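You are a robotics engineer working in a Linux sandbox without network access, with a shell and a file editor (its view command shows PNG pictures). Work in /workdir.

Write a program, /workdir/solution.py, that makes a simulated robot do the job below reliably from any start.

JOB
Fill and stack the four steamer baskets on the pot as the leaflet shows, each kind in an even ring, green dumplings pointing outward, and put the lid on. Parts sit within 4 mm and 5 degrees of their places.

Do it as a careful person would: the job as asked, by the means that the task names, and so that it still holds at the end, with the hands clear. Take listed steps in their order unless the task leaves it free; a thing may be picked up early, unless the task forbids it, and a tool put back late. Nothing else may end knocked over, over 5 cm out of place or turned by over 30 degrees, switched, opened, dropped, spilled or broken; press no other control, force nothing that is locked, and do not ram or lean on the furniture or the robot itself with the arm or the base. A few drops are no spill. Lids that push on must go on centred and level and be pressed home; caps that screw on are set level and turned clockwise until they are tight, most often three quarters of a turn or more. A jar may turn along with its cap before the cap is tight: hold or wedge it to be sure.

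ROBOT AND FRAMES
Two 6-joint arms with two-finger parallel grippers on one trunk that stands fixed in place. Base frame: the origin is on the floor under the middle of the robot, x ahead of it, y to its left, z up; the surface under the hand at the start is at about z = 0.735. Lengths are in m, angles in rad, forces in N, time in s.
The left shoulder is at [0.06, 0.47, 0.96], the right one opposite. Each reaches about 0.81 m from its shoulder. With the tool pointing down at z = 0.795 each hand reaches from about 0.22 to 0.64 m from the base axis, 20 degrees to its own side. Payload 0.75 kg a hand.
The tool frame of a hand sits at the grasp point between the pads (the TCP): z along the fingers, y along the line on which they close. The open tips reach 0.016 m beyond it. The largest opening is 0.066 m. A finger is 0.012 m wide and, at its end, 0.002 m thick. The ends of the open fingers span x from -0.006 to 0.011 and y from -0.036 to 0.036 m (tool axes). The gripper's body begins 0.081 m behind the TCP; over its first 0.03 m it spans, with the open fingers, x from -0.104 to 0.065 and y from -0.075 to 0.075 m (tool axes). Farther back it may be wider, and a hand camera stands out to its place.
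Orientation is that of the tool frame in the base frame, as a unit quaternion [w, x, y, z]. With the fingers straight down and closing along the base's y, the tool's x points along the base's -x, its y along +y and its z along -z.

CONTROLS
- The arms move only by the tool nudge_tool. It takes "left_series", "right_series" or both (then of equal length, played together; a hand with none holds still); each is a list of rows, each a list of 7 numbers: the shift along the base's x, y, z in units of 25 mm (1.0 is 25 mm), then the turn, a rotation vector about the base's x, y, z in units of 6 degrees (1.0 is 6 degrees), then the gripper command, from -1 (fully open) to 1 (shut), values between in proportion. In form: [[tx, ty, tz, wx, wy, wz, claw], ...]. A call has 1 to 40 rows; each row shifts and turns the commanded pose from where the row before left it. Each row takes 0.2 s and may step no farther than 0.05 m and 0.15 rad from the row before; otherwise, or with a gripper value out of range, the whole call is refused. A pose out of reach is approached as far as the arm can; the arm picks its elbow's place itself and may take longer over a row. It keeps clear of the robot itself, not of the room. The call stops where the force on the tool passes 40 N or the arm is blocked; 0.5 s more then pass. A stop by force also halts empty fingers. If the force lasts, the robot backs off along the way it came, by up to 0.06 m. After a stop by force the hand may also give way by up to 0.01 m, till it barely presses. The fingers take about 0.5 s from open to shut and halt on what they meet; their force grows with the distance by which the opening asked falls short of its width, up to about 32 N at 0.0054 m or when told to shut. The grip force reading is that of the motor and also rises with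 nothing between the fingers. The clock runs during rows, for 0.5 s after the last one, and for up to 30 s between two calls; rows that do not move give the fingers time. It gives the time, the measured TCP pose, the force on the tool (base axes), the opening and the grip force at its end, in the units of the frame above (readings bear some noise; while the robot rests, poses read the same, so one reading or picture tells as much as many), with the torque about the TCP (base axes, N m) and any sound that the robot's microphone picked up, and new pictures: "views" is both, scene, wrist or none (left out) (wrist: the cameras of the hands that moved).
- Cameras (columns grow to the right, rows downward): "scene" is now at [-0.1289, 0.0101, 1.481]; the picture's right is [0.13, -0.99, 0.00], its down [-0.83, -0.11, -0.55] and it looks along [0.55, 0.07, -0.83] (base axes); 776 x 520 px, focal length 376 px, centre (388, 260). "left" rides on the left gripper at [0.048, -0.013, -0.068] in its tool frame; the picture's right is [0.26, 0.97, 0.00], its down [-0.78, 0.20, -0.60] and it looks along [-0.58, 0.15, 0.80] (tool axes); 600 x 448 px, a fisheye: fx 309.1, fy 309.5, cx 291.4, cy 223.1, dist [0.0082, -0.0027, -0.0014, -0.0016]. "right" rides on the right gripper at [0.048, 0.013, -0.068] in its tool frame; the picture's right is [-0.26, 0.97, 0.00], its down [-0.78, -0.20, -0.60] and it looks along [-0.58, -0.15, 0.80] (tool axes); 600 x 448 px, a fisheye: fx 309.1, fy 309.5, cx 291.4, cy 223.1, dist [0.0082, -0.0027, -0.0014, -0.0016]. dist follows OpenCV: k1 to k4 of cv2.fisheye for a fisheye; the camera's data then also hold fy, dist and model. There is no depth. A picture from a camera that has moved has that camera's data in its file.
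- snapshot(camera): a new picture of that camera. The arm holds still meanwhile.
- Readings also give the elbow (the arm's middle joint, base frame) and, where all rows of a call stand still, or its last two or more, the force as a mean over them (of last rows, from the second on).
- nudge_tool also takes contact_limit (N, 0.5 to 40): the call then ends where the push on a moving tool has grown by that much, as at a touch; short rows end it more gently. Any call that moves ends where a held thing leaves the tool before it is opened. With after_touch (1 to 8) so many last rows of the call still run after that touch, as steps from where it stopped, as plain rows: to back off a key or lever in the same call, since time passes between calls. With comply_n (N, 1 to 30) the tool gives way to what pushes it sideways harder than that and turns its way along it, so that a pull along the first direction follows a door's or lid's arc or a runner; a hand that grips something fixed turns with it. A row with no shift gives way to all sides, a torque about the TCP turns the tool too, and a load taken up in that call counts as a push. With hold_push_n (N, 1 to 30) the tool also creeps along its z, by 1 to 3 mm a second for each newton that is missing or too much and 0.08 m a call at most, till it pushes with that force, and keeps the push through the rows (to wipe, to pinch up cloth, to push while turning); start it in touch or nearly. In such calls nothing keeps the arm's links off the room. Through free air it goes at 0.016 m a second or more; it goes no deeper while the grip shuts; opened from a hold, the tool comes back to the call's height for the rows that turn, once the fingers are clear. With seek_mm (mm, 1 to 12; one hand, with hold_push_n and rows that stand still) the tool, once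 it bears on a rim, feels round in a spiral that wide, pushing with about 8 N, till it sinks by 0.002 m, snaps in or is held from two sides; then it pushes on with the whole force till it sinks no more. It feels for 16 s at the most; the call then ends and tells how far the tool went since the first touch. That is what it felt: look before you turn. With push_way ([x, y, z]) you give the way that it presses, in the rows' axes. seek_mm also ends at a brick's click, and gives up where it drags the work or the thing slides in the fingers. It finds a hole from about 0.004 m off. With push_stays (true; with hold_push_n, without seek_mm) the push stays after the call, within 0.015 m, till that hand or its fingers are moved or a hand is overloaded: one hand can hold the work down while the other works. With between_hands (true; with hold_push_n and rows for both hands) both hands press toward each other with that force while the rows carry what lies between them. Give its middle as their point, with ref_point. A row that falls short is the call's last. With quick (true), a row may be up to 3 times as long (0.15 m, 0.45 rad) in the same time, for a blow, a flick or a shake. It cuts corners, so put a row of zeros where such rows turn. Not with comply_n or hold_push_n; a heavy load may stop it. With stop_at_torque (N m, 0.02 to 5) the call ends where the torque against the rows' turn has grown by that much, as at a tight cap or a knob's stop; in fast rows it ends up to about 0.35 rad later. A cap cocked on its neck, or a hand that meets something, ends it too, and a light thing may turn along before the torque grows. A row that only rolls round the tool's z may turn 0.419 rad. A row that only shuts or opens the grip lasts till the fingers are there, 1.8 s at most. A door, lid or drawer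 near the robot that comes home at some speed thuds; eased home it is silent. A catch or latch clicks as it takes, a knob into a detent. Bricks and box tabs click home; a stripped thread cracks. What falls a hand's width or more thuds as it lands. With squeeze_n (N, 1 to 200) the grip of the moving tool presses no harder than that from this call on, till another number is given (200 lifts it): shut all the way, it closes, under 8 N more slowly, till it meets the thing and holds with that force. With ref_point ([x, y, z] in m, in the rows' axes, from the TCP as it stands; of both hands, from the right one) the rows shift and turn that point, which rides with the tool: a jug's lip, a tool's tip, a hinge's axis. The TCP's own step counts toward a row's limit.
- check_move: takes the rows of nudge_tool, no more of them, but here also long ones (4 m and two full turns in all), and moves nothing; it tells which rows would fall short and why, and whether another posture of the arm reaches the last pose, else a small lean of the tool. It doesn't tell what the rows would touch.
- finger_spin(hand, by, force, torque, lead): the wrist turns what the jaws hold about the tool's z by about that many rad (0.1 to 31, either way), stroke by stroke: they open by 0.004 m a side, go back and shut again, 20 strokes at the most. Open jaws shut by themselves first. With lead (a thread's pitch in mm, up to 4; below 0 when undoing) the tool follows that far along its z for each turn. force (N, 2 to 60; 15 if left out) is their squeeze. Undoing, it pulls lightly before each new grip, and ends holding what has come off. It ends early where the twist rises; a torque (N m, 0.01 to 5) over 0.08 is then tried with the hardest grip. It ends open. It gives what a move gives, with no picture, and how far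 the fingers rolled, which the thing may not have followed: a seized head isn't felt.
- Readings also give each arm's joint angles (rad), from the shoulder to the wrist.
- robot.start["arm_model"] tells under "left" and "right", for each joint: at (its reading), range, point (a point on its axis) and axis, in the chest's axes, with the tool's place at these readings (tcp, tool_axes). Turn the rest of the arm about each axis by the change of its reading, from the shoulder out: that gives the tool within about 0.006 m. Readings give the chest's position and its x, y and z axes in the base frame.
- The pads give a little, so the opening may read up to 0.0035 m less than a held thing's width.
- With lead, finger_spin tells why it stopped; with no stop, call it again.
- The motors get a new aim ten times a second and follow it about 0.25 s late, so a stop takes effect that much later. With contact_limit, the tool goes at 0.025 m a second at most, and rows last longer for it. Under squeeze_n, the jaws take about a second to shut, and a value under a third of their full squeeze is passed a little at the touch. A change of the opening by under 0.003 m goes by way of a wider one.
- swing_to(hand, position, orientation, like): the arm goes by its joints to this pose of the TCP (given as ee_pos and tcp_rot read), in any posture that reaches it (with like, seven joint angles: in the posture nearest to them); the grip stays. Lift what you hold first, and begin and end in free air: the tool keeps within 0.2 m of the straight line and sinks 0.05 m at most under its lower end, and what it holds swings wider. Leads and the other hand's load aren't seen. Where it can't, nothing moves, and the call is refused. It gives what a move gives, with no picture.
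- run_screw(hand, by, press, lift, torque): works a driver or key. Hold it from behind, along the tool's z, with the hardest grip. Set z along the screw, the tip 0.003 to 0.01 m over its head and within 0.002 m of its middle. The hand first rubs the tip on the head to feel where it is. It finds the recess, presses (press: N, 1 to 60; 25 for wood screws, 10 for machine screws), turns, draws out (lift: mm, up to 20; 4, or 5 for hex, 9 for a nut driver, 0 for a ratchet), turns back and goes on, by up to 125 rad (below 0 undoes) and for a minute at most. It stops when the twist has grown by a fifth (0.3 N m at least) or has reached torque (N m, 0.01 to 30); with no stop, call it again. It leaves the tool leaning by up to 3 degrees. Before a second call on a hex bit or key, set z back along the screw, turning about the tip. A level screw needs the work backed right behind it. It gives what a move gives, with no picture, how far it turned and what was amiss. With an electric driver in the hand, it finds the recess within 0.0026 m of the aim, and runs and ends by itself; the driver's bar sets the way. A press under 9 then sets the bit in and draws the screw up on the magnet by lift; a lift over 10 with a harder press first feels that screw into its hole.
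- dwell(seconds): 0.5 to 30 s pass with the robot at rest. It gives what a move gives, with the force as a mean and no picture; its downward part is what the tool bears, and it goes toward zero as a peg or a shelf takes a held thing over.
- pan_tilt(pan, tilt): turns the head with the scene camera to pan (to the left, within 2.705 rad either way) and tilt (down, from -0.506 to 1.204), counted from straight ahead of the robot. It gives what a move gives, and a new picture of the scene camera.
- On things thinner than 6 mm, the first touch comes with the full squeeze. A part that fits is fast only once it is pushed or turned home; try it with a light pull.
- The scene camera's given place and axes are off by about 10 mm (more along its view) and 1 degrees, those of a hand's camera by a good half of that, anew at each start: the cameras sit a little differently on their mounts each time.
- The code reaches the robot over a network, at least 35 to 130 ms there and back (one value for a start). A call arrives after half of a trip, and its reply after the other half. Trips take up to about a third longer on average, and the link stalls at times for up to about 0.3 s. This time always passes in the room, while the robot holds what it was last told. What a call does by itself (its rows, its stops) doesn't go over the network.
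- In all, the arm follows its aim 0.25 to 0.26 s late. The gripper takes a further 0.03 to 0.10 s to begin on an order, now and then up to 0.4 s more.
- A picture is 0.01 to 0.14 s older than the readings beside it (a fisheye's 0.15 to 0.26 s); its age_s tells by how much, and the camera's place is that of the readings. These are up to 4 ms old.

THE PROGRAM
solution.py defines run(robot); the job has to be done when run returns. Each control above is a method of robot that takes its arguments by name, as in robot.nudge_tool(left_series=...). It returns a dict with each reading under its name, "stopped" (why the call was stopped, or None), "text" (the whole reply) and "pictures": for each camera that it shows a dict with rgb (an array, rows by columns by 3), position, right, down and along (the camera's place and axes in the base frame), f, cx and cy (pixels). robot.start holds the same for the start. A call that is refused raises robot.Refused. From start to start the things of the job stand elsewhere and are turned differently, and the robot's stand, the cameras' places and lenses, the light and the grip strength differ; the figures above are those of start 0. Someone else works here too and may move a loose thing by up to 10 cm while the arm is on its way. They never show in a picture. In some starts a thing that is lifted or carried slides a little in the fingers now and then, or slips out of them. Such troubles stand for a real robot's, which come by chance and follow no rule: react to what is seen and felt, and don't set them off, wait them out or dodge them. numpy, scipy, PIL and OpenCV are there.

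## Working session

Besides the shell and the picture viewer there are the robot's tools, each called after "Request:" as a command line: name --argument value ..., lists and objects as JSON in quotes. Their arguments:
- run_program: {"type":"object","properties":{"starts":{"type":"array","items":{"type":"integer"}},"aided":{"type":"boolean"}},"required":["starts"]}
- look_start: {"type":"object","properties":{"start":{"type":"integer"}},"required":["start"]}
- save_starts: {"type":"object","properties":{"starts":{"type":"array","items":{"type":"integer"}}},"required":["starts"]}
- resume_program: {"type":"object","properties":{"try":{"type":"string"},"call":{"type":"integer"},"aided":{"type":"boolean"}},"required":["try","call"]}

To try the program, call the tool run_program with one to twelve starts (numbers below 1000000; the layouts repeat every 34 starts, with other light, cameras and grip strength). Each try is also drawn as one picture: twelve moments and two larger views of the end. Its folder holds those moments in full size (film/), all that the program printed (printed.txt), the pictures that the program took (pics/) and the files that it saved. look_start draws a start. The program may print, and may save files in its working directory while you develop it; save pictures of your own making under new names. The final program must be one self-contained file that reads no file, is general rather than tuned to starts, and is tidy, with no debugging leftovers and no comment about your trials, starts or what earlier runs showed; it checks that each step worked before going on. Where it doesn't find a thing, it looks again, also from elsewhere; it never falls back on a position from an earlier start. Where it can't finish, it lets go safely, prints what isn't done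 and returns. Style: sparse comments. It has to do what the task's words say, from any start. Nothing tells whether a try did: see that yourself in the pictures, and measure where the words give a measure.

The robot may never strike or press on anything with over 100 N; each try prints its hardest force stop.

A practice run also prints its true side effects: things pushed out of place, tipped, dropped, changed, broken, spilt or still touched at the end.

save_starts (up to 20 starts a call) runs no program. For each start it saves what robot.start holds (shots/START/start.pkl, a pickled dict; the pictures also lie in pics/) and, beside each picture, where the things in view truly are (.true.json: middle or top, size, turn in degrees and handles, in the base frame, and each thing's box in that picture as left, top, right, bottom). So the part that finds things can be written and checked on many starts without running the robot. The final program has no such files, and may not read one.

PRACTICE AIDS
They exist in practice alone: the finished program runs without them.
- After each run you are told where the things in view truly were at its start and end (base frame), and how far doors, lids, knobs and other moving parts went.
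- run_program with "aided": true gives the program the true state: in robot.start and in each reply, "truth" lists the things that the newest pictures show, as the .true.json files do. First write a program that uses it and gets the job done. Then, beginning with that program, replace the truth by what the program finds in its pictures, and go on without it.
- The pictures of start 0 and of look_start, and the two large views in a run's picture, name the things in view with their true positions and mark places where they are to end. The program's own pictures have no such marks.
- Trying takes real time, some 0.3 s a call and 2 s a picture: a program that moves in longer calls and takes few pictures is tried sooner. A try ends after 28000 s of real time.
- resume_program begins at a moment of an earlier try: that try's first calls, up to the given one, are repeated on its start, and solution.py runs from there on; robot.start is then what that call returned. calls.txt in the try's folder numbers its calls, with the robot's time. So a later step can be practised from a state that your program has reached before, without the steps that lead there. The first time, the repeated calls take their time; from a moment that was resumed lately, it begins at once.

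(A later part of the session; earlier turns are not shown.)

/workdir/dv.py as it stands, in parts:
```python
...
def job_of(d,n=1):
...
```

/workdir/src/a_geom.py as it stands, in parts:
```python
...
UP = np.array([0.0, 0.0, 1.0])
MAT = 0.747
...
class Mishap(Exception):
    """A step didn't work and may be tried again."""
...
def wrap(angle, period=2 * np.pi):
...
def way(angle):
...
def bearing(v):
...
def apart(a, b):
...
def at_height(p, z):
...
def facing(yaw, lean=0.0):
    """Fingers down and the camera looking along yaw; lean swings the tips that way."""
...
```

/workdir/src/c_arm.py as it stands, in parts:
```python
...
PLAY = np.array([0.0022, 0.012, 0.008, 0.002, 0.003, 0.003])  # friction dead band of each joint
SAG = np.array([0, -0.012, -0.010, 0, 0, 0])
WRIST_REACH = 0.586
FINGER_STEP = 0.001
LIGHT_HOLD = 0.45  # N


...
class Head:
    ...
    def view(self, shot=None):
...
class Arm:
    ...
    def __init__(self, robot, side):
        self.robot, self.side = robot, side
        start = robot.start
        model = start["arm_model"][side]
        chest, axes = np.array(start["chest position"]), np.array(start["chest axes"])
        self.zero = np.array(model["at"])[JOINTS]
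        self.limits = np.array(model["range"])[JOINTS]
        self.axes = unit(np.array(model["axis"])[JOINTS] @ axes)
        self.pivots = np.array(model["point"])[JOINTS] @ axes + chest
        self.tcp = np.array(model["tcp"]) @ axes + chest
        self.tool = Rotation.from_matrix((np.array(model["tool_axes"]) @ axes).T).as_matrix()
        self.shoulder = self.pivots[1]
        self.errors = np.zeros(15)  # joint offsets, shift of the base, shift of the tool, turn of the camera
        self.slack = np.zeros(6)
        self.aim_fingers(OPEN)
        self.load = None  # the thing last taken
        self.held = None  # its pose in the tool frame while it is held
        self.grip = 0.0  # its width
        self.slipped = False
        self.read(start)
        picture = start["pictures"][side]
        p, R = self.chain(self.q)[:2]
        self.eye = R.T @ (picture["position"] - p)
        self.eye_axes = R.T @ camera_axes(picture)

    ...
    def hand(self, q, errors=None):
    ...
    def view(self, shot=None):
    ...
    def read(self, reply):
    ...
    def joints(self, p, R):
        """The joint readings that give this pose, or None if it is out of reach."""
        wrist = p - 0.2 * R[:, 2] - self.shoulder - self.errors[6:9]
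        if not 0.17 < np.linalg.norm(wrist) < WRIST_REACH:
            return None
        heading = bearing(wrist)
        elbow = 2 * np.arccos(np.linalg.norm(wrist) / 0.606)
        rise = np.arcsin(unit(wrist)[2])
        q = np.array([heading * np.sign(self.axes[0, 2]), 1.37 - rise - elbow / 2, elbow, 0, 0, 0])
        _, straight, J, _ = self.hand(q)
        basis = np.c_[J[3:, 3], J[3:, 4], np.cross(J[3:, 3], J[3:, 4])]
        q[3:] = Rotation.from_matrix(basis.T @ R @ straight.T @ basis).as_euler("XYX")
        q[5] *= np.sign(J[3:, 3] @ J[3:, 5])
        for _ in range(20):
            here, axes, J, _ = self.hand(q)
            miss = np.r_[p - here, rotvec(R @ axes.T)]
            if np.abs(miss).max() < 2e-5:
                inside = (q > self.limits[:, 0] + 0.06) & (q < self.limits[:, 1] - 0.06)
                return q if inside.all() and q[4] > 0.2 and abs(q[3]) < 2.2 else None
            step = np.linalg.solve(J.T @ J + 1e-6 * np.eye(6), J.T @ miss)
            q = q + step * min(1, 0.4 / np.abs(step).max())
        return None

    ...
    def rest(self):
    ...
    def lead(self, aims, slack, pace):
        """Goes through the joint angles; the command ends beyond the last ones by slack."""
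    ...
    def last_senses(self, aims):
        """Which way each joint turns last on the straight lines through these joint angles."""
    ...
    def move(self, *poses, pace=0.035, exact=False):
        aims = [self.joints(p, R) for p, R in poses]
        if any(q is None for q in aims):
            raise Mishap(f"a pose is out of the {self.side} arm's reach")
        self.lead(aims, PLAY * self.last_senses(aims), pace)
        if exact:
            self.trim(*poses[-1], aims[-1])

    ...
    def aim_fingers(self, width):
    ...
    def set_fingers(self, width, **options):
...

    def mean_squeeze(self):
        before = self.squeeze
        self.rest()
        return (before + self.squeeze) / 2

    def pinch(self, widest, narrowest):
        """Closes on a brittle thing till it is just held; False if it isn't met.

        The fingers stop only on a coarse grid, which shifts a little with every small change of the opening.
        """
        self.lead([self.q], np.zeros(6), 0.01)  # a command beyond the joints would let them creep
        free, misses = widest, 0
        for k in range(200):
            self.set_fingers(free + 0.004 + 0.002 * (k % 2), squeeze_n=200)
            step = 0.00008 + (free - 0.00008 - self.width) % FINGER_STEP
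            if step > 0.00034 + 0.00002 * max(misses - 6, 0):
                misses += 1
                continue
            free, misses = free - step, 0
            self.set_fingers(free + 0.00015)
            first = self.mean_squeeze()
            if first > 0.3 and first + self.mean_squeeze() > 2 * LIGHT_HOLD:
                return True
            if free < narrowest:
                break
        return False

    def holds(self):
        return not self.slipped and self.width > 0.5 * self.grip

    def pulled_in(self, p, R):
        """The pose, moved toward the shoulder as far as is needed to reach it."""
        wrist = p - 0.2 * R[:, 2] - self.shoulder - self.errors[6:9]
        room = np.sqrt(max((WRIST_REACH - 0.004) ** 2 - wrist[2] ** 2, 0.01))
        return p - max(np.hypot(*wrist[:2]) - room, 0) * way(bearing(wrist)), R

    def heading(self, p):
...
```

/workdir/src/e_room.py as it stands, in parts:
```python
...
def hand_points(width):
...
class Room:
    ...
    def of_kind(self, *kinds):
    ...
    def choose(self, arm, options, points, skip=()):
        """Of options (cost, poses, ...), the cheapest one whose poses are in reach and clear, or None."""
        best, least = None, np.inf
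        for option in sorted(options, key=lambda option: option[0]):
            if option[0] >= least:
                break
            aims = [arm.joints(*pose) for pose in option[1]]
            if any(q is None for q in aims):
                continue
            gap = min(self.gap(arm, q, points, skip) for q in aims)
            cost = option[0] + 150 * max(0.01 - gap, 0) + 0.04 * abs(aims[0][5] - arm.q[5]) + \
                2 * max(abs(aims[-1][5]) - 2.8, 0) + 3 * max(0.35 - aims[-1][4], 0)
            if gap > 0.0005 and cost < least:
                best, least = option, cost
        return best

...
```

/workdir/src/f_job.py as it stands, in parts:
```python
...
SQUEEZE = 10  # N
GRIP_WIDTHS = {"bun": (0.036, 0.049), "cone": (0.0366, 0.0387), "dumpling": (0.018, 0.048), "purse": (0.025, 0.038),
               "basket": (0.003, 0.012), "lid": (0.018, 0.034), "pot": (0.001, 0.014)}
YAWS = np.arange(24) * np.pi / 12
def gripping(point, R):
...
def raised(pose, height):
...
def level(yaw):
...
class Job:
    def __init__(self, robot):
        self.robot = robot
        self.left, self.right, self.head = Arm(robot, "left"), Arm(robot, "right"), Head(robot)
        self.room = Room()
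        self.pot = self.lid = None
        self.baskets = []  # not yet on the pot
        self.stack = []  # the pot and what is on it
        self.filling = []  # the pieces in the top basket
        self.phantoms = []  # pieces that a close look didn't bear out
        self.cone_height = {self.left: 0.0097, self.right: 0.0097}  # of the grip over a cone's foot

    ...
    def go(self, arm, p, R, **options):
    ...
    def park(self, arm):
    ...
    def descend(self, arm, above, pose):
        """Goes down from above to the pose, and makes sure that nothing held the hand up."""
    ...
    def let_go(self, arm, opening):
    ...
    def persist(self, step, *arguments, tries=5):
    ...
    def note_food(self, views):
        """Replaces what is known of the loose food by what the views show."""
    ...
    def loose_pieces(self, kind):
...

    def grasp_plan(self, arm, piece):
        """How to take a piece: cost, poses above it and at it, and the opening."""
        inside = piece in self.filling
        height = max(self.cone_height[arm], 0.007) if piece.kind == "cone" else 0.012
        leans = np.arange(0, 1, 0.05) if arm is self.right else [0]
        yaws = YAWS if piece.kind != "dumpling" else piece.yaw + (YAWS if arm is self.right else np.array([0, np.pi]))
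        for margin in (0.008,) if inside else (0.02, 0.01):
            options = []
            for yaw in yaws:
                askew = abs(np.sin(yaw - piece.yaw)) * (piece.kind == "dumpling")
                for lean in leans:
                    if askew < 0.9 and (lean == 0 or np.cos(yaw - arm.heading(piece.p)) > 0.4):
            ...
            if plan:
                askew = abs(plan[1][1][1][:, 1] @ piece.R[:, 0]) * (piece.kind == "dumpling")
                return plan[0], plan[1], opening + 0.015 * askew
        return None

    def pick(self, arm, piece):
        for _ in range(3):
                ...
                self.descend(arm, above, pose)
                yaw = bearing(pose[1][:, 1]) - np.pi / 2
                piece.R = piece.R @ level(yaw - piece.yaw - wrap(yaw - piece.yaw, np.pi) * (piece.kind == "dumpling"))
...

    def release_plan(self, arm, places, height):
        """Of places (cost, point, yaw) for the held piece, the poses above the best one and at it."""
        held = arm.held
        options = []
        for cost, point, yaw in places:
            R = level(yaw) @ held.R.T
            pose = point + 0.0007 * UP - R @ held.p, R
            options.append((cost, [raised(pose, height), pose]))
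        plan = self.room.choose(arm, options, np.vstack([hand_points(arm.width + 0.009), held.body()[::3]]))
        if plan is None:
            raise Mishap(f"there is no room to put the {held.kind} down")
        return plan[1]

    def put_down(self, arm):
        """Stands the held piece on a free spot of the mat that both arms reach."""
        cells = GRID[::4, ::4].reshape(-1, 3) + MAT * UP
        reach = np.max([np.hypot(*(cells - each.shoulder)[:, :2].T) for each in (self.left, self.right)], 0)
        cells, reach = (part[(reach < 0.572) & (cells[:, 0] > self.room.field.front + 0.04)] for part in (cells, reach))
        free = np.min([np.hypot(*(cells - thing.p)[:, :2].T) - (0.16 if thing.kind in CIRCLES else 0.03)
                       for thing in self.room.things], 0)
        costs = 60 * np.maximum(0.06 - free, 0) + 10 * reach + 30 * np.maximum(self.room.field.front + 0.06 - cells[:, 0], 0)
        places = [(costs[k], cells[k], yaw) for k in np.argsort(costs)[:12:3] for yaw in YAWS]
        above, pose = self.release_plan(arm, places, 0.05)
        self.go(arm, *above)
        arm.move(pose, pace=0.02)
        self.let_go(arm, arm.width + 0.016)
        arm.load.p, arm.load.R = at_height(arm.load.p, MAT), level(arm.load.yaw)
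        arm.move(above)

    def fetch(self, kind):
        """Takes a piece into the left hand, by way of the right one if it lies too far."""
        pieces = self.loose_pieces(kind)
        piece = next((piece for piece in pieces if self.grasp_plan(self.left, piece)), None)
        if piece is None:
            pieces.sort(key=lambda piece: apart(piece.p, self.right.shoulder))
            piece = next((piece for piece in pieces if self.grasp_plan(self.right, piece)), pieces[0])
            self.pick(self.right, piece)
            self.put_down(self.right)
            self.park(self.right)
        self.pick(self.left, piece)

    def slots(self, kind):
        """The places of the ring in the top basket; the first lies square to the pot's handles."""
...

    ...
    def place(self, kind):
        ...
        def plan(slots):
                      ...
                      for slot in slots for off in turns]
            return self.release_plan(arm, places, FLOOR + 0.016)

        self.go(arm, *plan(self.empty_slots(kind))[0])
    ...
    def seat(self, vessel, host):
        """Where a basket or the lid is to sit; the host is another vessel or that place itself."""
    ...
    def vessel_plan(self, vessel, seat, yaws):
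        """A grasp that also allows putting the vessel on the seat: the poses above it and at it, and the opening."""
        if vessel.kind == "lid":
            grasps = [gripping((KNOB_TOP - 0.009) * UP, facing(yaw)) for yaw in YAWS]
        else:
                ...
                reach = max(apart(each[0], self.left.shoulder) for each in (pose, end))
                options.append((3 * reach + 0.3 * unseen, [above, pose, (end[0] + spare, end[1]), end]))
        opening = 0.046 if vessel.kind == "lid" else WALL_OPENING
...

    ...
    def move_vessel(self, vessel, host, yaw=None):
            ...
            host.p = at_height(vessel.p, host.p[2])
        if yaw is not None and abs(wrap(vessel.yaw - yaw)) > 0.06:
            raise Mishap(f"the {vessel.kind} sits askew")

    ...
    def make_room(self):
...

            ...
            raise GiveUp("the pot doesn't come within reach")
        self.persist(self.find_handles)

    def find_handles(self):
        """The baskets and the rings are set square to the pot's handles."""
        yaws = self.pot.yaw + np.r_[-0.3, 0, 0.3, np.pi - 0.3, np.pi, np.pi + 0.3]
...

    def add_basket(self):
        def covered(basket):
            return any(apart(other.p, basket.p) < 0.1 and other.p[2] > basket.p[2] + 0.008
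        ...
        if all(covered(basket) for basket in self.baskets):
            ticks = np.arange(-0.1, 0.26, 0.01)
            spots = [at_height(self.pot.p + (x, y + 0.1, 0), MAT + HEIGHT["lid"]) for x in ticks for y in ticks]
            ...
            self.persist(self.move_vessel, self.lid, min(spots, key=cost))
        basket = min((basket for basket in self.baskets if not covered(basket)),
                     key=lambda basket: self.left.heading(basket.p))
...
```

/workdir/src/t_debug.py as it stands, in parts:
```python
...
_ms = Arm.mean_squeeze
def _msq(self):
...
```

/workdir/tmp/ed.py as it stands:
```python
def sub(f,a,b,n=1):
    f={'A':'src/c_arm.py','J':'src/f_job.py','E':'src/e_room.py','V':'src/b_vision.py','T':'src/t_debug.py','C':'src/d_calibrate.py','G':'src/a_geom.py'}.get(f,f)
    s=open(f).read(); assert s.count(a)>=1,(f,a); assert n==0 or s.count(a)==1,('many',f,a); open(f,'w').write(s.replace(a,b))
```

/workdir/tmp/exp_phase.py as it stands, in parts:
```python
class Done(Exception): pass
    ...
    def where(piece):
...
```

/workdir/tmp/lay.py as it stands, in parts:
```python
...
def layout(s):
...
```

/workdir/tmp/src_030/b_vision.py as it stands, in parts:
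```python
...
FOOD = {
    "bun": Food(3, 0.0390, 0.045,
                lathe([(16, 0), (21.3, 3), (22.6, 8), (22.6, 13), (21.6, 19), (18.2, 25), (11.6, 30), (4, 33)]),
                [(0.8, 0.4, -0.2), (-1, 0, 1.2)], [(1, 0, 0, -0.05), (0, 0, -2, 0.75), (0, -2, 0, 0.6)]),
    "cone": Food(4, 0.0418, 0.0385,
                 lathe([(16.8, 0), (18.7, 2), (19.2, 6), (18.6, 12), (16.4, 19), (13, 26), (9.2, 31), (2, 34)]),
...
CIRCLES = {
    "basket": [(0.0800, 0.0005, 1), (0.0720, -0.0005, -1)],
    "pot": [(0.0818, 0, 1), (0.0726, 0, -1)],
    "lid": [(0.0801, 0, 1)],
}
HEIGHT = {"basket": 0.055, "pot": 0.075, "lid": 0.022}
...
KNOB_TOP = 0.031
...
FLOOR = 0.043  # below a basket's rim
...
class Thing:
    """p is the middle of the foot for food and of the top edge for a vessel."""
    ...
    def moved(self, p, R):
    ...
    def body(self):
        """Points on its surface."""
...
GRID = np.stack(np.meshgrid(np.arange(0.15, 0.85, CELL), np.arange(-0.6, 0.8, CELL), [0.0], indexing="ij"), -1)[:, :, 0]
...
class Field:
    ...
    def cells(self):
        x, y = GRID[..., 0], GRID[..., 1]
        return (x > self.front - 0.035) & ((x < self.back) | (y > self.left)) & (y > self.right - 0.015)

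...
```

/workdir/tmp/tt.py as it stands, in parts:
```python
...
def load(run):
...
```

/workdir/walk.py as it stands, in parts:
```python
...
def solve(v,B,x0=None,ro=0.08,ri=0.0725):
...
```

```bash
cd /workdir; tail -n 60 solution.py | cut -c1-220; cat tmp/cn3.py; cat tmp/ch.py; ls runs | tail -30
```

```text
for _n in 'survey note_food look_down_on check_hold take let_go pick put_down inspect place pick_vessel put_vessel move_vessel drag_pot recover find_handles'.split():
    if hasattr(Job, _n): _wrap(Job, _n)
_move = Arm.move
_lead = Arm.lead
def _ld(self, *a):
    try: _lead(self, *a)
    finally: _T.setdefault('zs', []).append(self.p[2])
Arm.lead = _ld
def _mv(self, *poses, **k):
    c = _T['calls']; _T['zs'] = []
    try: return _move(self, *poses, **k)
    finally: _say('mv %s n%d to %s err[%s] rot%.1f F[%s] w%.1f q4,5,6[%s] calls%d %s' % (self.side[0], len(poses), _f(poses[-1][0] * 1000), _f((self.p - poses[-1][0]) * 1000), np.degrees(np.linalg.norm(rotvec(self.R @ po
Arm.move = _mv
_ms = Arm.mean_squeeze
def _msq(self):
    r = _ms(self); _say('sq ask %.2f w %.1f f %.1f z %.1f' % (self.opening * 1000, self.width * 1000, r, self.p[2] * 1000)); return r
Arm.mean_squeeze = _msq
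def _state(job):
    import io
    class P(pickle.Pickler):
        def persistent_id(s, o): return o.__name__ if isinstance(o, type) and o.__name__ in ('Job', 'Arm', 'Head', 'Room', 'Thing', 'Field', '_Robot') else 'view' if isinstance(o, View) else None
    b = io.BytesIO(); P(b).dump(job); return b.getvalue()
def run(robot):
    robot = _Robot(robot); cfg = CONFIG; first = 0
    if cfg.get('resume'):
        class U(pickle.Unpickler):
            def persistent_load(s, n): return None if n == 'view' else globals()[n]
        import io
        first, _T['calls'], blob = cfg['resume']; job = U(io.BytesIO(blob)).load()
        job.robot = job.left.robot = job.right.robot = job.head.robot = robot
    else: job = Job(robot)
    steps = list(job.steps())
    if cfg.get('exp'): return experiment(job)
    try:
        for done, (name, step) in enumerate(steps):
            if done < first: continue
            if done >= cfg.get('until', 99): break
            _say('==== %d %s' % (done, name)); pickle.dump((done, _T['calls'], _state(job)), open('state%d.pkl' % done, 'wb'))
            step()
        else: print('DONE', round(_T['t']))
        pickle.dump((done, _T['calls'], _state(job)), open('state%d.pkl' % done, 'wb')) if done == cfg.get('until') else job.withdraw()
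    except Exception as e:
        _say(traceback.format_exc()); print('FAILED at', name, repr(e))

def experiment(job):
    arm=job.right; rng=np.random.default_rng(3); log=[]
    def bisect():
        low,high=arm.width-0.00024,arm.width+0.00024
        for cell in (0.005,0.010,0.005):
            mid=(low+high)/2; arm.set_fingers(mid+cell+0.0005)
            low,high=(mid,high) if arm.width<arm.opening else (low,mid)
        return (low+high)/2
    def note(tag,b=False):
        w=arm.width; ask=arm.opening; pic=arm.shoot().picture; log.append((tag,ask,w,pic,bisect() if b else None))
    arm.set_fingers(0.044,squeeze_n=200); note('0')
    for k in range(6):
        for tag,d,cap in (('+2',2,200),('-2',-2,200),('+.5',.5,200),('-.5',-.5,200),('cap2-5',-5,2),('cap2+5',5,2),('cap12-5',-5,12)):
            if abs(arm.width-0.044)>0.003: arm.set_fingers(0.044,squeeze_n=200)
            a=arm.opening; arm.set_fingers(arm.opening+d/1000+rng.uniform(-2e-4,2e-4),squeeze_n=cap); note(tag,tag=='+2')
    pickle.dump((log,job.robot.start),open('lat.pkl','wb'))
import sys,re,glob
for d in sorted(glob.glob('/workdir/runs/'+sys.argv[1]+'_*')):
    L=open(d+'/trace.txt').read().split('\n'); out=[]
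    for i,l in enumerate(L):
        m=re.search(r'take (\w) cone\((\S+) (\S+) (\S+)',l)
        if not m: continue
        mv=[x for x in L[i-3:i] if ' mv ' in x][-1]; g=re.search(r'to (\S+) (\S+) (\S+) err\[(\S+) (\S+) (\S+)\]',mv); z0=float(g[3])+float(g[6])-float(m[4])
        j=i+1; sq=[]
        while '-> width' not in L[j] and 'EXC' not in L[j]:
            s=re.search(r'sq ask (\S+) w (\S+) f (\S+) z (\S+)',L[j]); j+=1
            if s: sq.append([float(x) for x in s.groups()])
        ev=''
        if 'EXC' in L[j]: ev='MISS'
        else:
            for x in L[j+1:j+60]:
                s=re.search(r'sq ask (\S+) w (\S+) f (\S+)',x)
                if s: ev+=' >%s'%s[3]
                if 'EXC' in x: ev+=' !'+x.split('Mishap')[1][2:40]; break
                if 'let_go' in x: break
        asks=sorted({s[0] for s in sq},reverse=True); step=asks[-2]-asks[-1] if len(asks)>1 else 38.85-asks[0]
        tag=ev if ('!' in ev or 'MISS' in ev) else ''
        if tag or len(sys.argv)>2: out.append('%s %s z%.1f>%.1f ask%.1f(-%.1f) w%.1f f%.1f %ds%s'%(l.split()[1],m[1],z0,sq[-1][3]-float(m[4]),sq[-1][0],step,sq[-1][1],sq[-1][2],float(L[j].split()[0])-float(l.split()[0]),ev))
        else: out.append('%s%.1f/%.1f%s'%(m[1],sq[-1][1],sq[-1][2],ev.replace(' ','')))
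    print(d.split('_')[-1],' | '.join(out))
import sys; sys.path.insert(0,'/workdir')
from dv import *
import time
for d in sorted(glob.glob('/workdir/runs/030_start*')):
    job=job_of(d,1); arm=job.left; out=[]
    for f in sorted(glob.glob(d+'/dbg/*check_hold.pkl')):
        v,T=kept(f)
        if T[0].kind in FOOD: continue
        arm.p,arm.R=tool_of(arm,v); arm.held=h0=T[0].seen_from(arm.p,arm.R); t=time.time(); ok=job.check_hold(arm,v)
        out.append('%s%s %s %s%s'%(f[-19:-15],T[0].kind[0],'ok' if ok else 'NO',((arm.held.p-h0.p)*1000).round().astype(int),' %.1fs'%(time.time()-t) if time.time()-t>0.3 else ''))
    print(d[-7:],' | '.join(out))
033_start24
033_start27
033_start29
033_start3
033_start32
033_start4
033_start6
033_start9
034_start1
034_start11
034_start16
034_start20
034_start24
034_start27
034_start29
034_start3
034_start32
034_start4
034_start6
034_start9
035_start1
035_start32
035_start6
035_start9
036_start1
036_start6
036_start9
037_start1
037_start32
038_start1
```

```bash
cd /workdir; cp -r src src_bak_0945; cat > tmp/e1.py <<'EOF'
import sys; sys.path.insert(0,'tmp')
from ed import sub
s=open('src/c_arm.py').read()
a=s.index('    def pinch(self'); b=s.index('    def holds(self')
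new='''    def exact_width(self):
        """The fingers stop on the nearest mark of a grid; the marks that they pick tell more than the reading."""
        low, high = self.width - 0.00024, self.width + 0.00024
        for marks in (4.5, 0.5, 4.5):
            middle = (low + high) / 2
            self.set_fingers(middle + marks * FINGER_STEP)
            low, high = (middle, high) if self.width < self.opening else (low, middle)
        return (low + high) / 2

    def keep_height(self):
        drift = self.p[2] - self.goal[2]
        if abs(drift) > 0.001:
            self.slack = np.zeros(6)
            self.lead([self.q - np.linalg.solve(self.hand(self.q)[2], [0, 0, drift, 0, 0, 0])], self.slack, 0.01)

    def pinch(self, widest, narrowest):
        """Closes on a brittle thing in tiny steps till it is just held; False if it isn't met.

        Small changes of the opening shift the fingers' grid, so they shuffle till a mark lies one step further in.
        """
        self.lead([self.q], np.zeros(6), 0.01)  # a command beyond the joints would let them creep
        reached, force, misses = widest, 0, 0
        for k in range(250):
            self.set_fingers(reached + 0.0025 + 0.002 * (k % 2), squeeze_n=200)
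            if misses % 5 == 0:
                self.keep_height()
            misses += 1
            least, most = 0.0001, min(0.00033, (PINCH[1] - force) / PAD_STIFFNESS) + 0.00001 * max(misses - 12, 0)
            if abs(wrap(reached - self.width - (least + most) / 2, FINGER_STEP)) > 0.0002:
                continue
            step = (reached - self.exact_width()) % FINGER_STEP
            if not least < step < most:
                continue
            self.set_fingers(reached - step + 0.4 * FINGER_STEP)
            if self.width > self.opening:
                continue
            reached, force, misses = reached - step, self.mean_squeeze(), 0
            if force > 0.35:
                force = (force + self.mean_squeeze(3)) / 2
            if force > PINCH[0]:
                return True
            if reached < narrowest:
                break
        return False

'''
open('src/c_arm.py','w').write(s[:a]+new+s[b:])
sub('A','''    def mean_squeeze(self):
        before = self.squeeze
        self.rest()
        return (before + self.squeeze) / 2
''','''    def mean_squeeze(self, count=2):
        readings = [self.squeeze]
        for _ in range(count - 1):
            self.rest()
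            readings.append(self.squeeze)
        return np.mean(readings)
''')
sub('A','''WRIST_REACH = 0.586
FINGER_STEP = 0.001
LIGHT_HOLD = 0.45  # N
''','''EASY_REACH, FULL_REACH = 0.582, 0.596  # from the shoulder to the wrist
FINGER_STEP = 0.001
PAD_STIFFNESS = 2700  # N/m
LIGHT_HOLD = 0.45  # N
PINCH = (0.68, 1.3)  # N
''')
sub('A','< WRIST_REACH:','< FULL_REACH:')
sub('A','(WRIST_REACH - 0.004) ** 2','EASY_REACH ** 2')
sub('A','''        self.lead(aims, PLAY * self.last_senses(aims), pace)
''','''        self.goal = poses[-1][0]
        self.lead(aims, PLAY * self.last_senses(aims), pace)
''')
sub('A','''        self.read(start)
''','''        self.read(start)
        self.goal = self.p
''')
sub('E','''2 * max(abs(aims[-1][5]) - 2.8, 0) + 3 * max(0.35 - aims[-1][4], 0)''','''2 * max(abs(aims[-1][5]) - 2.8, 0) + 3 * max(0.35 - aims[-1][4], 0) + 6 * max(0.58 - min(q[2] for q in aims), 0)''')
sub('J','"cone": (0.0366, 0.0387)','"cone": (0.0366, 0.03875)')
sub('J','{self.left: 0.0097, self.right: 0.0097}','{self.left: 0.0095, self.right: 0.0095}')
sub('J','abs(wrap(vessel.yaw - yaw)) > 0.06','abs(wrap(vessel.yaw - yaw)) > 0.045')
sub('T','''def _msq(self):
    r = _ms(self);''','''def _msq(self, *a):
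    r = _ms(self, *a);''')
sub('V','''return (x > self.front - 0.035) & ((x < self.back) | (y > self.left)) & (y > self.right - 0.015)''','''return (x > self.front - 0.035) & (x < np.where(y > self.left, 0.78, self.back)) & (y > self.right - 0.015)''')
EOF
python3 tmp/e1.py; cat dv.py dev.py | head -90; cat tmp/tt.py; cat tmp/far.py | head -30
```

```text
from dev import *
def kept(f):
    D=pickle.load(open(f,'rb')); pic=dict(D['pic'],rgb=cv2.imdecode(D['pic']['rgb'],1)); v=View(pic,D['pose']); v.hidden=cv2.imdecode(D['hidden'],0).astype(np.float32)
    return v,[Thing(*t) for t in D['things']]
if __name__=='__main__':
    d=glob.glob(f'/workdir/runs/{sys.argv[1]}')[0]; sc=float(sys.argv[2]); ims=[]
    for n in sys.argv[3:]:
        for f in sorted(glob.glob(f'{d}/dbg/{int(n):04d}_*.pkl' if n.isdigit() else f'{d}/dbg/*_{n}.pkl')):
            v,T=kept(f); ims.append(lab(show(v,T[1:] if len(T)==2 and T[0].kind==T[1].kind else T,sc,mask=False),f.split('/')[-1][:-4]))
    sheet(ims,min(len(ims),int(1900/ims[0].shape[1])))
def job_of(d,n=1):
    import io
    class U(pickle.Unpickler):
        def persistent_load(s,n): return None if n=='view' else type('R',(),{}) if n=='_Robot' else getattr(S,n)
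    return U(io.BytesIO(pickle.load(open(f'{d}/state{n}.pkl','rb'))[2])).load()
def tool_of(arm,v):
    R=v.axes@(turn(arm.errors[12:])@arm.eye_axes).T; return v.eye-R@arm.eye,R
import pickle,sys,types,glob,time
import numpy as np, cv2
from sheet import sheet,lab
np.set_printoptions(precision=4, suppress=True, linewidth=200)
_src=''.join(open(f).read() for f in sorted(glob.glob('/workdir/src/[a-s]_*.py')))
S=types.ModuleType('S'); sys.modules['S']=S; exec(compile(_src,'S','exec'),S.__dict__)
globals().update({k:v for k,v in S.__dict__.items() if not k.startswith('__')})
STARTS=(0,4,9,16,20,24,27)
def load(s,run='010'):
    D=pickle.load(open(f'/workdir/runs/{run}_start{s}/log.pkl','rb')); r=types.SimpleNamespace(start=D['start'])
    return {a:S.Arm(r,a) for a in ('left','right')},[l for l in D['log'] if 'pic' in l]
def show(v,things=(),scale=1,pts=(),mask=True,gamma=0.7):
    im=(255*(v.rgb[:,:,::-1]/255.)**gamma).astype(np.uint8)
    if mask: im[v.hidden>0.5,0]=120
    im=cv2.resize(im,None,fx=scale,fy=scale,interpolation=cv2.INTER_CUBIC)
    for i,P in enumerate([v.project(t.outline(v.eye,True)[0]) for t in things]+list(pts)):
        c=[(255,0,255),(255,255,0),(0,0,255),(0,255,0)][i%4]
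        for p in P:
            if np.all(np.abs(p)<3000): cv2.circle(im,(int(round(((p[0]+.5)*scale-.5)*4)),int(round(((p[1]+.5)*scale-.5)*4))),3,c,-1,cv2.LINE_AA,2)
    return im
NAME={'frozen white bun':'bun','frozen yellow corn cone':'cone','frozen green dumpling':'dumpling','frozen pink rice purse':'purse','bamboo steamer basket':'basket','steamer pot':'pot'}
def truths(L):
    out=[]
    for l in L:
        for t in l.get('truth') or []:
            k=NAME.get(t['name'],'lid' if 'lid' in t['name'] else t['name']); c=t.get('centre') or t.get('top')
            p=np.array([c[0],c[1],t['foot_top_z'][0 if k in S.FOOD else 1]])
            if not any(u.kind==k and S.apart(u.p,p)<0.005 for u in out): out.append(S.Thing(k,p,S.turn(np.radians(t.get('yaw',0))*S.UP))); out[-1].raw=t
    return out
def calibrated(s,run='010',verbose=False):
    A,P=load(s,run); H=S.Head(None); pic=P[0]['pic']
    shots=[S.Shot(H,pic,(np.array(pic['position']),S.camera_axes(pic)))]+[S.Shot(A[l['side']],l['pic'],l['q'],l['width']) for l in P[1:]]
    for a,arm in A.items(): arm.eye,arm.eye_axes,_=S.locate_eye([x.picture for x in shots if x.source is arm],arm.eye,arm.eye_axes,0.066)
    v=H.view(shots[0]); G=S.GRID
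    al=(G[...,0]>0.25)&(G[...,0]<0.72)&(G[...,1]>-0.45)&(G[...,1]<0.05)
    al=S.find_field(v,S.find_vessels([v],'lid')[:1][0],S.find_vessels([v],'pot')[0]).cells&(G[...,1]<0.1)
    def detect(v): return S.find_vessels([v],'basket')[:4]+S.find_vessels([v],'lid')[:1]+[f for k in ('cone','dumpling','purse') for f in S.find_food(v,k,al)]
    marks=detect(v); n=S.calibrate([x for x,l in zip(shots,P) if l['tag'] in('scene','cal')],marks,detect)
    if verbose: print(s,len(marks),list(n.values()),end=' ')
    return A,H,shots,marks,P
import pickle,sys
def load(run):
    f=open(f'/workdir/runs/{run}/truth.pkl','rb'); out=[]
    while True:
        try: out.append(pickle.load(f))
        except EOFError: return out
if __name__=='__main__':
    for c,T in load(sys.argv[1]):
        if int(sys.argv[3])<=c<=int(sys.argv[4]):
            print(c,' | '.join('%s %s t%s y%s'%(t['name'][-10:],t.get('centre') or t.get('top'),t.get('tilt'),t.get('turn',t.get('yaw'))) for t in T if sys.argv[2] in t['name']))
import sys; sys.path.insert(0,'/workdir')
from dv import *
job=job_of('runs/034_start20',7); r=job.right
P=[t for t in job.room.things if t.kind in FOOD]
for t in (P[3],P[8]):
  yaw=r.heading(t.p); print(t.kind)
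  for lean in np.arange(0.75,1.15,0.05):
    pose=gripping(t.p+(0.012+0.004*np.sin(lean))*UP,facing(yaw,lean)); above=pose[0]+0.056*UP-0.02*np.sin(lean)*way(yaw),pose[1]
    W=[np.linalg.norm(p-0.2*R[:,2]-r.shoulder-r.errors[6:9]) for p,R in (pose,above)]
    H=hand_points(0.047); pts=pose[0]+H@pose[1].T; d=job.room.distances(pts,[t]); 
    print(round(lean,2),np.round(W,3),d.min().round(4),H[d.argmin()],'lowest',(pts[:,2]-MAT).min().round(4),H[pts[:,2].argmin()], 'cam',(pts[:len(HAND_BODY),2]-MAT).min().round(4))
```

```bash
cd /workdir; cat > tmp/e2.py <<'EOF'
import sys; sys.path.insert(0,'tmp')
from ed import sub
def between(a,b,new,f='src/f_job.py'):
    s=open(f).read(); i=s.index(a); j=s.index(b,i); open(f,'w').write(s[:i]+new+s[j:])

sub('J','''    def grasp_plan(self, arm, piece):
        """How to take a piece: cost, poses above it and at it, and the opening."""''','''    def grasp_plan(self, arm, piece, anyhow=False):
        """How to take a piece, upright as a basket needs it or anyhow: the poses above it and at it, and the opening."""''')
sub('J','''        leans = np.arange(0, 1, 0.05) if arm is self.right else [0]
        yaws = YAWS if piece.kind != "dumpling" else piece.yaw + (YAWS if arm is self.right else np.array([0, np.pi]))
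''','''        leans = np.arange(0, 1, 0.05) if anyhow else [0]
        yaws = YAWS if piece.kind != "dumpling" else piece.yaw + (YAWS if anyhow else np.array([0, np.pi]))
''')
sub('J','''                return plan[0], plan[1], opening + 0.015 * askew
''','''                return *plan[1], opening + 0.015 * askew
''')
between('    def pick(self, arm, piece):','                yaw = bearing(pose[1][:, 1])','''    def pick(self, arm, piece, anyhow=False):
        for _ in range(3):
            plan = self.grasp_plan(arm, piece, anyhow)
            if plan is None:
                break
            arm.aim_fingers(plan[2])
            self.go(arm, *plan[0])
            before = piece.p
            if not self.spot(arm.view(), piece):
                self.phantoms.append(piece)
                raise Mishap(f"the {piece.kind} isn't where it was")
            plan = self.grasp_plan(arm, piece, anyhow)
            if plan and np.linalg.norm(piece.p - before) < 0.015:
                above, pose, _ = plan
                self.descend(arm, above, pose)
''')
between('    def release_plan(self','    def slots(self','''    def release_plan(self, arm, places, height):
        """Of places (cost, point, yaw) for the held piece, the poses above the best one and at it, or None."""
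        held = arm.held
        options = []
        for cost, point, yaw in places:
            R = level(yaw) @ held.R.T
            pose = point + 0.0007 * UP - R @ held.p, R
            options.append((cost, [raised(pose, height), pose]))
        plan = self.room.choose(arm, options, np.vstack([hand_points(arm.width + 0.009), held.body()[::3]]))
        return plan and plan[1]

    def free_spots(self, arm, aside):
        """Spots on the mat for the held piece, the best first: between the arms, or aside from there."""
        field = self.room.field
        cells = GRID[::4, ::4][field.cells[::4, ::4]] + MAT * UP
        x, y, _ = cells.T
        own, left, right = (np.hypot(*(cells - each.shoulder)[:, :2].T) for each in (arm, self.left, self.right))
        own -= 0.2 * np.sin(np.pi - arm.held.tilt)
        free = np.min([np.hypot(*(cells - thing.p)[:, :2].T) - (0.14 if thing.kind in CIRCLES else 0.02)
                       for thing in self.room.things], 0)
        costs = 60 * np.maximum(0.07 - free, 0) + 30 * np.maximum(field.front + 0.06 - x, 0) + \\
            (10 * own + 20 * np.maximum(0.65 - np.maximum(left, right), 0) if aside else 10 * np.maximum(own, left))
        usable = (free > 0.025) & (own < 0.59) & (x > field.front + 0.03) & (y > field.right + 0.06) & (y < self.pot.p[1])
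        spots = []
        for cell in cells[usable][np.argsort(costs[usable])]:
            if len(spots) < 15 and all(apart(cell, spot) > 0.02 for spot in spots):
                spots.append(cell)
        return spots

    def put_down(self, arm, aside=False):
        """Stands the held piece on the mat, out of the way or, if that can be, where the left hand gets at it."""
        best = None
        for spot in self.free_spots(arm, aside):
            yaws = list(YAWS)
            if arm.held.kind == "dumpling" and not aside:
                yaws = [yaw for yaw in yaws if self.grasp_plan(self.left, Thing("dumpling", spot, level(yaw)))] or yaws
            plan = self.release_plan(arm, [(0, spot, yaw) for yaw in yaws], 0.05)
            best = best or plan
            if plan and (aside or self.grasp_plan(self.left, arm.held.moved(*plan[1]))):
                best = plan
                break
        if best is None:
            raise Mishap(f"there is no room to put the {arm.held.kind} down")
        above, pose = best
        self.go(arm, *above)
        arm.move(pose, pace=0.02)
        self.let_go(arm, arm.width + 0.016)
        arm.load.p, arm.load.R = at_height(arm.load.p, MAT), level(arm.load.yaw)
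        arm.move(above)

    def mover(self, piece):
        return next((arm for arm in (self.right, self.left) if self.grasp_plan(arm, piece, True)), None)

    def shift(self, piece, aside=False):
        arm = self.mover(piece) or self.right
        self.park(self.left if arm is self.right and self.left.p[1] < self.pot.p[1] - 0.15 else self.right)
        self.pick(arm, piece, True)
        self.put_down(arm, aside)
        self.park(self.right)

    def gather(self):
        """Brings in what only the left arm reaches, which it can't do over the stack."""
        self.park(self.left)
        for piece in self.note_food([self.head.view()]):
            if apart(piece.p, self.right.shoulder) > 0.72 and 0.57 < apart(piece.p, self.left.shoulder) and \\
                    not self.grasp_plan(self.left, piece) and self.mover(piece) is self.left:
                self.shift(piece, aside=True)

    def fetch(self, kind):
        """Takes a piece into the left hand; one that lies too far is first brought nearer."""
        pieces = self.loose_pieces(kind)
        piece = next((piece for piece in pieces if self.grasp_plan(self.left, piece)), None)
        if piece is None:
            pieces.sort(key=lambda piece: np.hypot(*piece.p[:2]))
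            piece = next(filter(self.mover, pieces), pieces[0])
            around = [other for other in self.room.of_kind(*FOOD)
                      if 0 < apart(other.p, piece.p) < 0.15 and other not in self.filling]
            for other in sorted(around, key=lambda other: apart(other.p, piece.p - 0.06 * way(0.5))):
                if not self.mover(piece) and self.mover(other):
                    self.shift(other, aside=True)
            self.shift(piece)
        self.pick(self.left, piece)

''')
sub('J','''            return self.release_plan(arm, places, FLOOR + 0.016)
''','''            poses = self.release_plan(arm, places, FLOOR + 0.016)
            if poses is None:
                raise Mishap(f"there is no room for the {kind} in the basket")
            return poses
''')
sub('J','''            grasps = [gripping((KNOB_TOP - 0.009) * UP, facing(yaw)) for yaw in YAWS]''','''            grasps = [gripping((KNOB_TOP - 0.009) * UP, facing(yaw, lean)) for yaw in YAWS for lean in (0, 0.2, 0.4)]''')
sub('J','''options.append((3 * reach + 0.3 * unseen,''','''options.append((3 * reach + 0.3 * unseen + 3 * np.hypot(*R[:2, 2]),''')
between('''            ticks = np.arange(-0.1, 0.26, 0.01)''','''        basket = min((basket for basket in self.baskets if not covered''','''            self.persist(self.move_vessel, self.lid, self.lid_spot())
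''')
sub('J','''    def add_basket(self):
''','''    def lid_spot(self):
        """A spot on the mat from where the left arm gets the lid even when the stack is high."""
        arm, pot, field = self.left, self.pot, self.room.field

        def cost(p):
            gap = min(apart(p, thing.p) - 0.16 - 0.03 * (thing is pot) for thing in self.baskets + [pot])
            behind = 0.45 - abs(arm.heading(p) - arm.heading(pot.p))
            faults = 0.02 - gap, field.front + 0.05 - p[0], p[1] - field.right - 0.86, apart(p, arm.shoulder) - 0.56
            return apart(p, arm.shoulder) + 2 * max(behind, 0) + 20 * np.maximum(faults, 0).sum()

        ticks = np.arange(-0.2, 0.3, 0.01)
        spots = sorted((at_height(pot.p + (x, y, 0), MAT + HEIGHT["lid"]) for x in ticks for y in ticks), key=cost)
        return next((spot for spot in spots[:60:4] if self.vessel_plan(self.lid, spot, YAWS[::3])), spots[0])

    def add_basket(self):
''')
sub('J','''        self.persist(self.find_handles)
''','''        self.persist(self.find_handles)
        with suppress(GiveUp):
            self.persist(self.gather, tries=2)
''')
EOF
python3 tmp/e2.py; python3 build.py; cat tmp/lay.py | head -20; python3 - <<'EOF'
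import sys; sys.path.insert(0,'/workdir')
from dv import *
for s in (1,3,4,6,9,11,16,20,24,27,29,32):
    d=f'runs/034_start{s}'
    n=max(int(f[-5]) if f[-6]=='e' else 10 for f in glob.glob(d+'/state*.pkl')); job=job_of(d,min(n,2)); f=job.room.field
    print(s,n,'field',np.round([f.front,f.back,f.right,f.left],3),'pot',job.pot.p[:2].round(3),'lid',job.lid.p.round(3),[tuple(b.p[:2].round(2)) for b in job.baskets] if 0 else '')
EOF
```

```text
import json,glob,numpy as np,sys
sys.path.insert(0,'/workdir/tmp')
from tt import load
def layout(s):
    out=[]
    def add(t):
        c=t.get('centre')
        if c is None: return
        k='pot' if 'pot' in t['name'] else 'lid' if 'lid' in t['name'] else 'basket' if 'basket' in t['name'] else next((k for k in('bun','cone','dumpling','purse') if k in t['name']),None)
        if k and not any(o['k']==k and np.hypot(o['c'][0]-c[0],o['c'][1]-c[1])<0.02 for o in out): out.append(dict(k=k,c=c,yaw=t.get('yaw',0),tilt=t.get('tilt',0),z=t.get('foot_top_z')))
    for f in glob.glob(f'/workdir/shots/{s}/pics/*.true.json'):
        for t in json.load(open(f))['things']: add(t)
    for d in glob.glob(f'/workdir/runs/*_start{s}')+glob.glob(f'/workdir/runs/*_start{s+34}'):
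        if int(d.split('/')[-1][:3]) in (31,32,33,35): continue
        try: L=load(d.split('/')[-1])
        except Exception: continue
        if L and L[0][0]<3:
            for c,T in L:
                if c<32:
                    for t in T: add(t)
1 5 field [ 0.288  0.658 -0.338  0.11 ] pot [0.383 0.275] lid [0.39  0.483 0.817] 
3 10 field [ 0.29   0.663 -0.33   0.122] pot [0.38  0.306] lid [0.367 0.568 0.816] 
4 10 field [ 0.328  0.708 -0.38   0.07 ] pot [0.422 0.236] lid [0.428 0.44  0.817] 
6 5 field [ 0.335  0.708 -0.38   0.065] pot [0.424 0.233] lid [0.427 0.44  0.817] 
9 5 field [ 0.28   0.65  -0.333  0.112] pot [0.377 0.301] lid [0.62  0.547 0.818] 
11 10 field [ 0.283  0.65  -0.375  0.067] pot [0.37  0.233] lid [0.37  0.441 0.818] 
16 1 field [ 0.283  0.653 -0.43   0.007] pot [0.542 0.024] lid [0.371 0.025 0.769] 
20 7 field [ 0.333  0.705 -0.28   0.177] pot [0.421 0.359] lid [0.419 0.584 0.817] 
24 8 field [ 0.295  0.668 -0.428  0.022] pot [0.389 0.194] lid [0.594 0.468 0.817] 
27 10 field [ 0.278  0.648 -0.333  0.14 ] pot [0.366 0.324] lid [0.352 0.575 0.818] 
29 10 field [ 0.283  0.653 -0.333  0.115] pot [0.375 0.3  ] lid [0.407 0.566 0.818] 
32 9 field [ 0.285  0.655 -0.338  0.105] pot [0.381 0.274] lid [0.39  0.482 0.818] 
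```

```bash
cd /workdir; grep -n "def gather\|def lid_spot\|def free_spots\|def exact_width\|def shift" src/*.py; cat > tmp/pl.py <<'EOF'
import sys; sys.path.insert(0,'/workdir'); sys.path.insert(0,'/workdir/tmp')
from dv import *
import time
def f3(p): return '(%d,%d)'%tuple(p[:2]*1000)
# lid host in start 16
job=job_of('runs/034_start16',1); t=time.time()
first=min(job.baskets,key=lambda b:apart(b.p,job.lid.p))
for h in job.baskets:
    if h is not first:
        pl=job.vessel_plan(job.lid,job.seat(job.lid,h),YAWS[::3]); print('16 host',f3(h.p),round(h.tilt,2),round(apart(h.p,job.left.shoulder),3),pl and round(np.hypot(*pl[1][1][:2,2]),2),round(time.time()-t,1))
# lid spots
for s in (3,4,11,20,24,27,29,32):
    d=f'runs/034_start{s}'
    try: job=job_of(d,8)
    except Exception: continue
    t=time.time(); sp=job.lid_spot(); pl=job.vessel_plan(job.lid,sp,YAWS[::3])
    print(s,'pot',f3(job.pot.p),'bask',[f3(b.p) for b in job.baskets],'spot',f3(sp),round(apart(sp,job.left.shoulder),3),pl and round(np.hypot(*pl[1][1][:2,2]),2),round(time.time()-t,1))
EOF
python3 tmp/pl.py
```

```text
src/c_arm.py:231:    def exact_width(self):
src/f_job.py:361:    def free_spots(self, arm, aside):
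src/f_job.py:403:    def shift(self, piece, aside=False):
src/f_job.py:410:    def gather(self):
src/f_job.py:699:    def lid_spot(self):
16 host (555,206) 0.0 0.561 0.01 0.3
16 host (633,434) 0.0 0.574 0.01 0.7
16 host (340,462) 0.17 0.281 0.01 1.9
3 pot (378,306) bask ['(367,567)'] spot (518,466) 0.459 0.0 0.8
4 pot (421,234) bask ['(428,440)'] spot (611,474) 0.552 0.0 0.8
11 pot (371,228) bask ['(369,441)'] spot (541,378) 0.49 0.01 0.5
24 pot (388,191) bask ['(593,467)'] spot (348,431) 0.291 0.0 2.1
27 pot (368,323) bask ['(351,575)'] spot (508,483) 0.449 0.01 0.8
29 pot (377,299) bask ['(406,565)'] spot (547,449) 0.488 0.0 0.9
32 pot (380,270) bask ['(389,481)'] spot (560,420) 0.503 0.0 0.5
```

```bash
cd /workdir; cat > tmp/pl2.py <<'EOF'
import sys; sys.path.insert(0,'/workdir'); sys.path.insert(0,'/workdir/tmp')
from dv import *
import time
from lay import layout
def f3(p): return '(%d,%d)'%tuple(p[:2]*1000)
# kinematic mock: arms jump to their poses, things follow
def mock(job,log):
    def move(arm):
        def m(*poses,**k):
            qs=[arm.joints(*p) for p in poses]
            if any(q is None for q in qs): raise Mishap('reach')
            arm.q=qs[-1]; arm.p,arm.R=arm.hand(arm.q)[:2]
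        return m
    for arm in (job.left,job.right):
        arm.move=move(arm); arm.view=lambda:None; arm.rest=lambda:None
        def sf(w,arm=arm,**k): arm.aim_fingers(w); arm.width=w if w else arm._w
        arm.set_fingers=sf
        def pinch(a,b,arm=arm): arm.width=0.038; return True
        arm.pinch=pinch; arm.mean_squeeze=lambda *a:5
    job.spot=lambda v,t:True
    take=job.take
    def tk(arm,t): arm._w=FOOD[t.kind].width-0.002; log.append('%s:%s%s/%.2f'%(arm.side[0],t.kind[0],f3(t.p),np.hypot(*arm.R[:2,2]))); take(arm,t)
    job.take=tk
    job.head.view=lambda:None
    job.note_food=lambda views:[t for t in job.room.of_kind(*FOOD) if t not in job.filling]
def trial(s,ref,shift=None):
    job=job_of(f'runs/034_start{ref}',2); log=[]; mock(job,log)
    job.room.things=job.room.of_kind(*CIRCLES)+[Thing(o['k'],np.array([*o['c'][:2],MAT]),level(np.radians(o['yaw'] or 0))) for o in layout(s) if o['k'] in FOOD]
    if shift: shift(job)
    t=time.time(); job.gather(); log.append('|')
    for kind in FOOD:
        b=Thing('basket',job.stack[-1].p+0.048*UP); job.room.things.append(b); job.stack.append(b)
        for k in range(sum(t.kind==kind for t in job.room.things)):
            job.go(job.left,*job.left.pulled_in(b.p+0.09*UP,facing(0)))
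            try: job.fetch(kind); job.go(job.left,b.p+0.06*UP,job.left.R); job.left.held=None
            except Mishap as e:
                log.append('!!%s'%e); job.left.held=job.right.held=None; break
    return log,time.time()-t
if __name__=='__main__':
    for s in map(int,sys.argv[1:]):
        log,t=trial(s,s); print(s,' '.join(log),'%.0fs'%t)
EOF
python3 tmp/pl2.py 20 32 6
```

```text
20 | l:b(361,34)/0.00 r:b(347,-222)/0.00 l:b(379,0)/0.00 r:b(390,-145)/0.00 l:b(379,0)/0.00 r:c(470,15)/0.25 l:c(399,29)/0.00 r:c(470,-65)/0.00 l:c(399,0)/0.00 r:c(470,-145)/0.00 l:c(399,0)/0.00 r:c(470,-225)/0.00 l:c(399,0)/0.00 r:d(354,-89)/0.00 l:d(399,0)/0.00 r:d(550,15)/0.61 l:d(399,69)/0.00 r:d(563,-163)/0.00 l:d(399,0)/0.00 !!the right hand can't get at the dumpling 7s
32 | l:b(340,-35)/0.00 r:b(296,-120)/0.00 l:b(339,0)/0.00 r:b(340,-195)/0.00 l:b(339,0)/0.00 r:c(420,-115)/0.00 l:c(339,0)/0.00 r:c(420,-195)/0.00 l:c(339,0)/0.00 r:c(420,-275)/0.00 l:c(339,0)/0.00 r:c(606,-142)/0.25 l:c(349,29)/0.00 r:d(431,-13)/0.00 l:d(349,0)/0.00 r:d(492,-117)/0.00 l:d(349,0)/0.00 r:d(527,-250)/0.00 l:d(349,0)/0.00 r:d(611,-304)/0.00 l:d(349,0)/0.00 7s
6 | r:b(351,-152)/0.00 l:b(399,9)/0.00 r:b(390,-85)/0.00 l:b(399,0)/0.00 r:b(356,-243)/0.00 l:b(399,0)/0.00 r:c(470,-85)/0.00 l:c(399,0)/0.00 r:c(470,-165)/0.00 l:c(399,0)/0.00 r:c(470,-245)/0.00 l:c(399,0)/0.00 r:c(470,-325)/0.00 l:c(399,0)/0.00 r:d(534,-149)/0.00 l:d(399,0)/0.00 r:d(550,-245)/0.00 l:d(399,0)/0.00 r:d(605,-73)/0.43 l:d(399,20)/0.00 r:d(565,-313)/0.00 l:d(399,0)/0.00 9s
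```

```bash
cd /workdir; cat > tmp/pl3.py <<'EOF'
import sys; sys.path.insert(0,'/workdir'); sys.path.insert(0,'/workdir/tmp')
from pl2 import *
print([(o['k'][0],f3(np.array(o['c'])),o['yaw']) for o in layout(20) if o['k'] in FOOD])
job=job_of('runs/034_start20',7); r=job.right
P=[t for t in job.room.things if t.kind in FOOD]; print([(t.kind[0],f3(t.p),round(np.degrees(t.yaw))) for t in P])
t=max((t for t in P if t.kind=='dumpling'),key=lambda t:t.p[0]+t.p[1])
for arm in (job.right,job.left):
  h=arm.heading(t.p); print(arm.side,'heading',np.degrees(h),'dist',apart(t.p,arm.shoulder),'askew',abs(np.sin(h-t.yaw)))
job.room.things=job.room.of_kind(*CIRCLES)+[t]
print(job.grasp_plan(r,t,True), job.grasp_plan(job.left,t,True))
EOF
python3 tmp/pl3.py
```

```text
[('b', '(361,34)', -31.0), ('b', '(347,-222)', -50.0), ('b', '(390,-145)', -5.0), ('c', '(470,15)', 8.0), ('c', '(470,-65)', -3.0), ('c', '(470,-145)', -9.0), ('c', '(470,-225)', -3.0), ('d', '(550,15)', 8.0), ('d', '(354,-89)', -170.0), ('d', '(563,-163)', 180.0), ('d', '(629,-2)', 42.0)]
[('b', '(875,162)', 0), ('d', '(351,-86)', 10), ('d', '(562,-158)', 0), ('d', '(626,3)', 42), ('d', '(547,19)', 8), ('p', '(653,-113)', 0), ('p', '(560,-249)', 0), ('p', '(570,-72)', 0), ('p', '(659,-59)', 0)]
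right heading 39.873643044839305 dist 0.7384817291449101 askew 0.03562739396021423
left heading -39.46174618333765 dist 0.7340923038357948 askew 0.9886965896989524
None None
```

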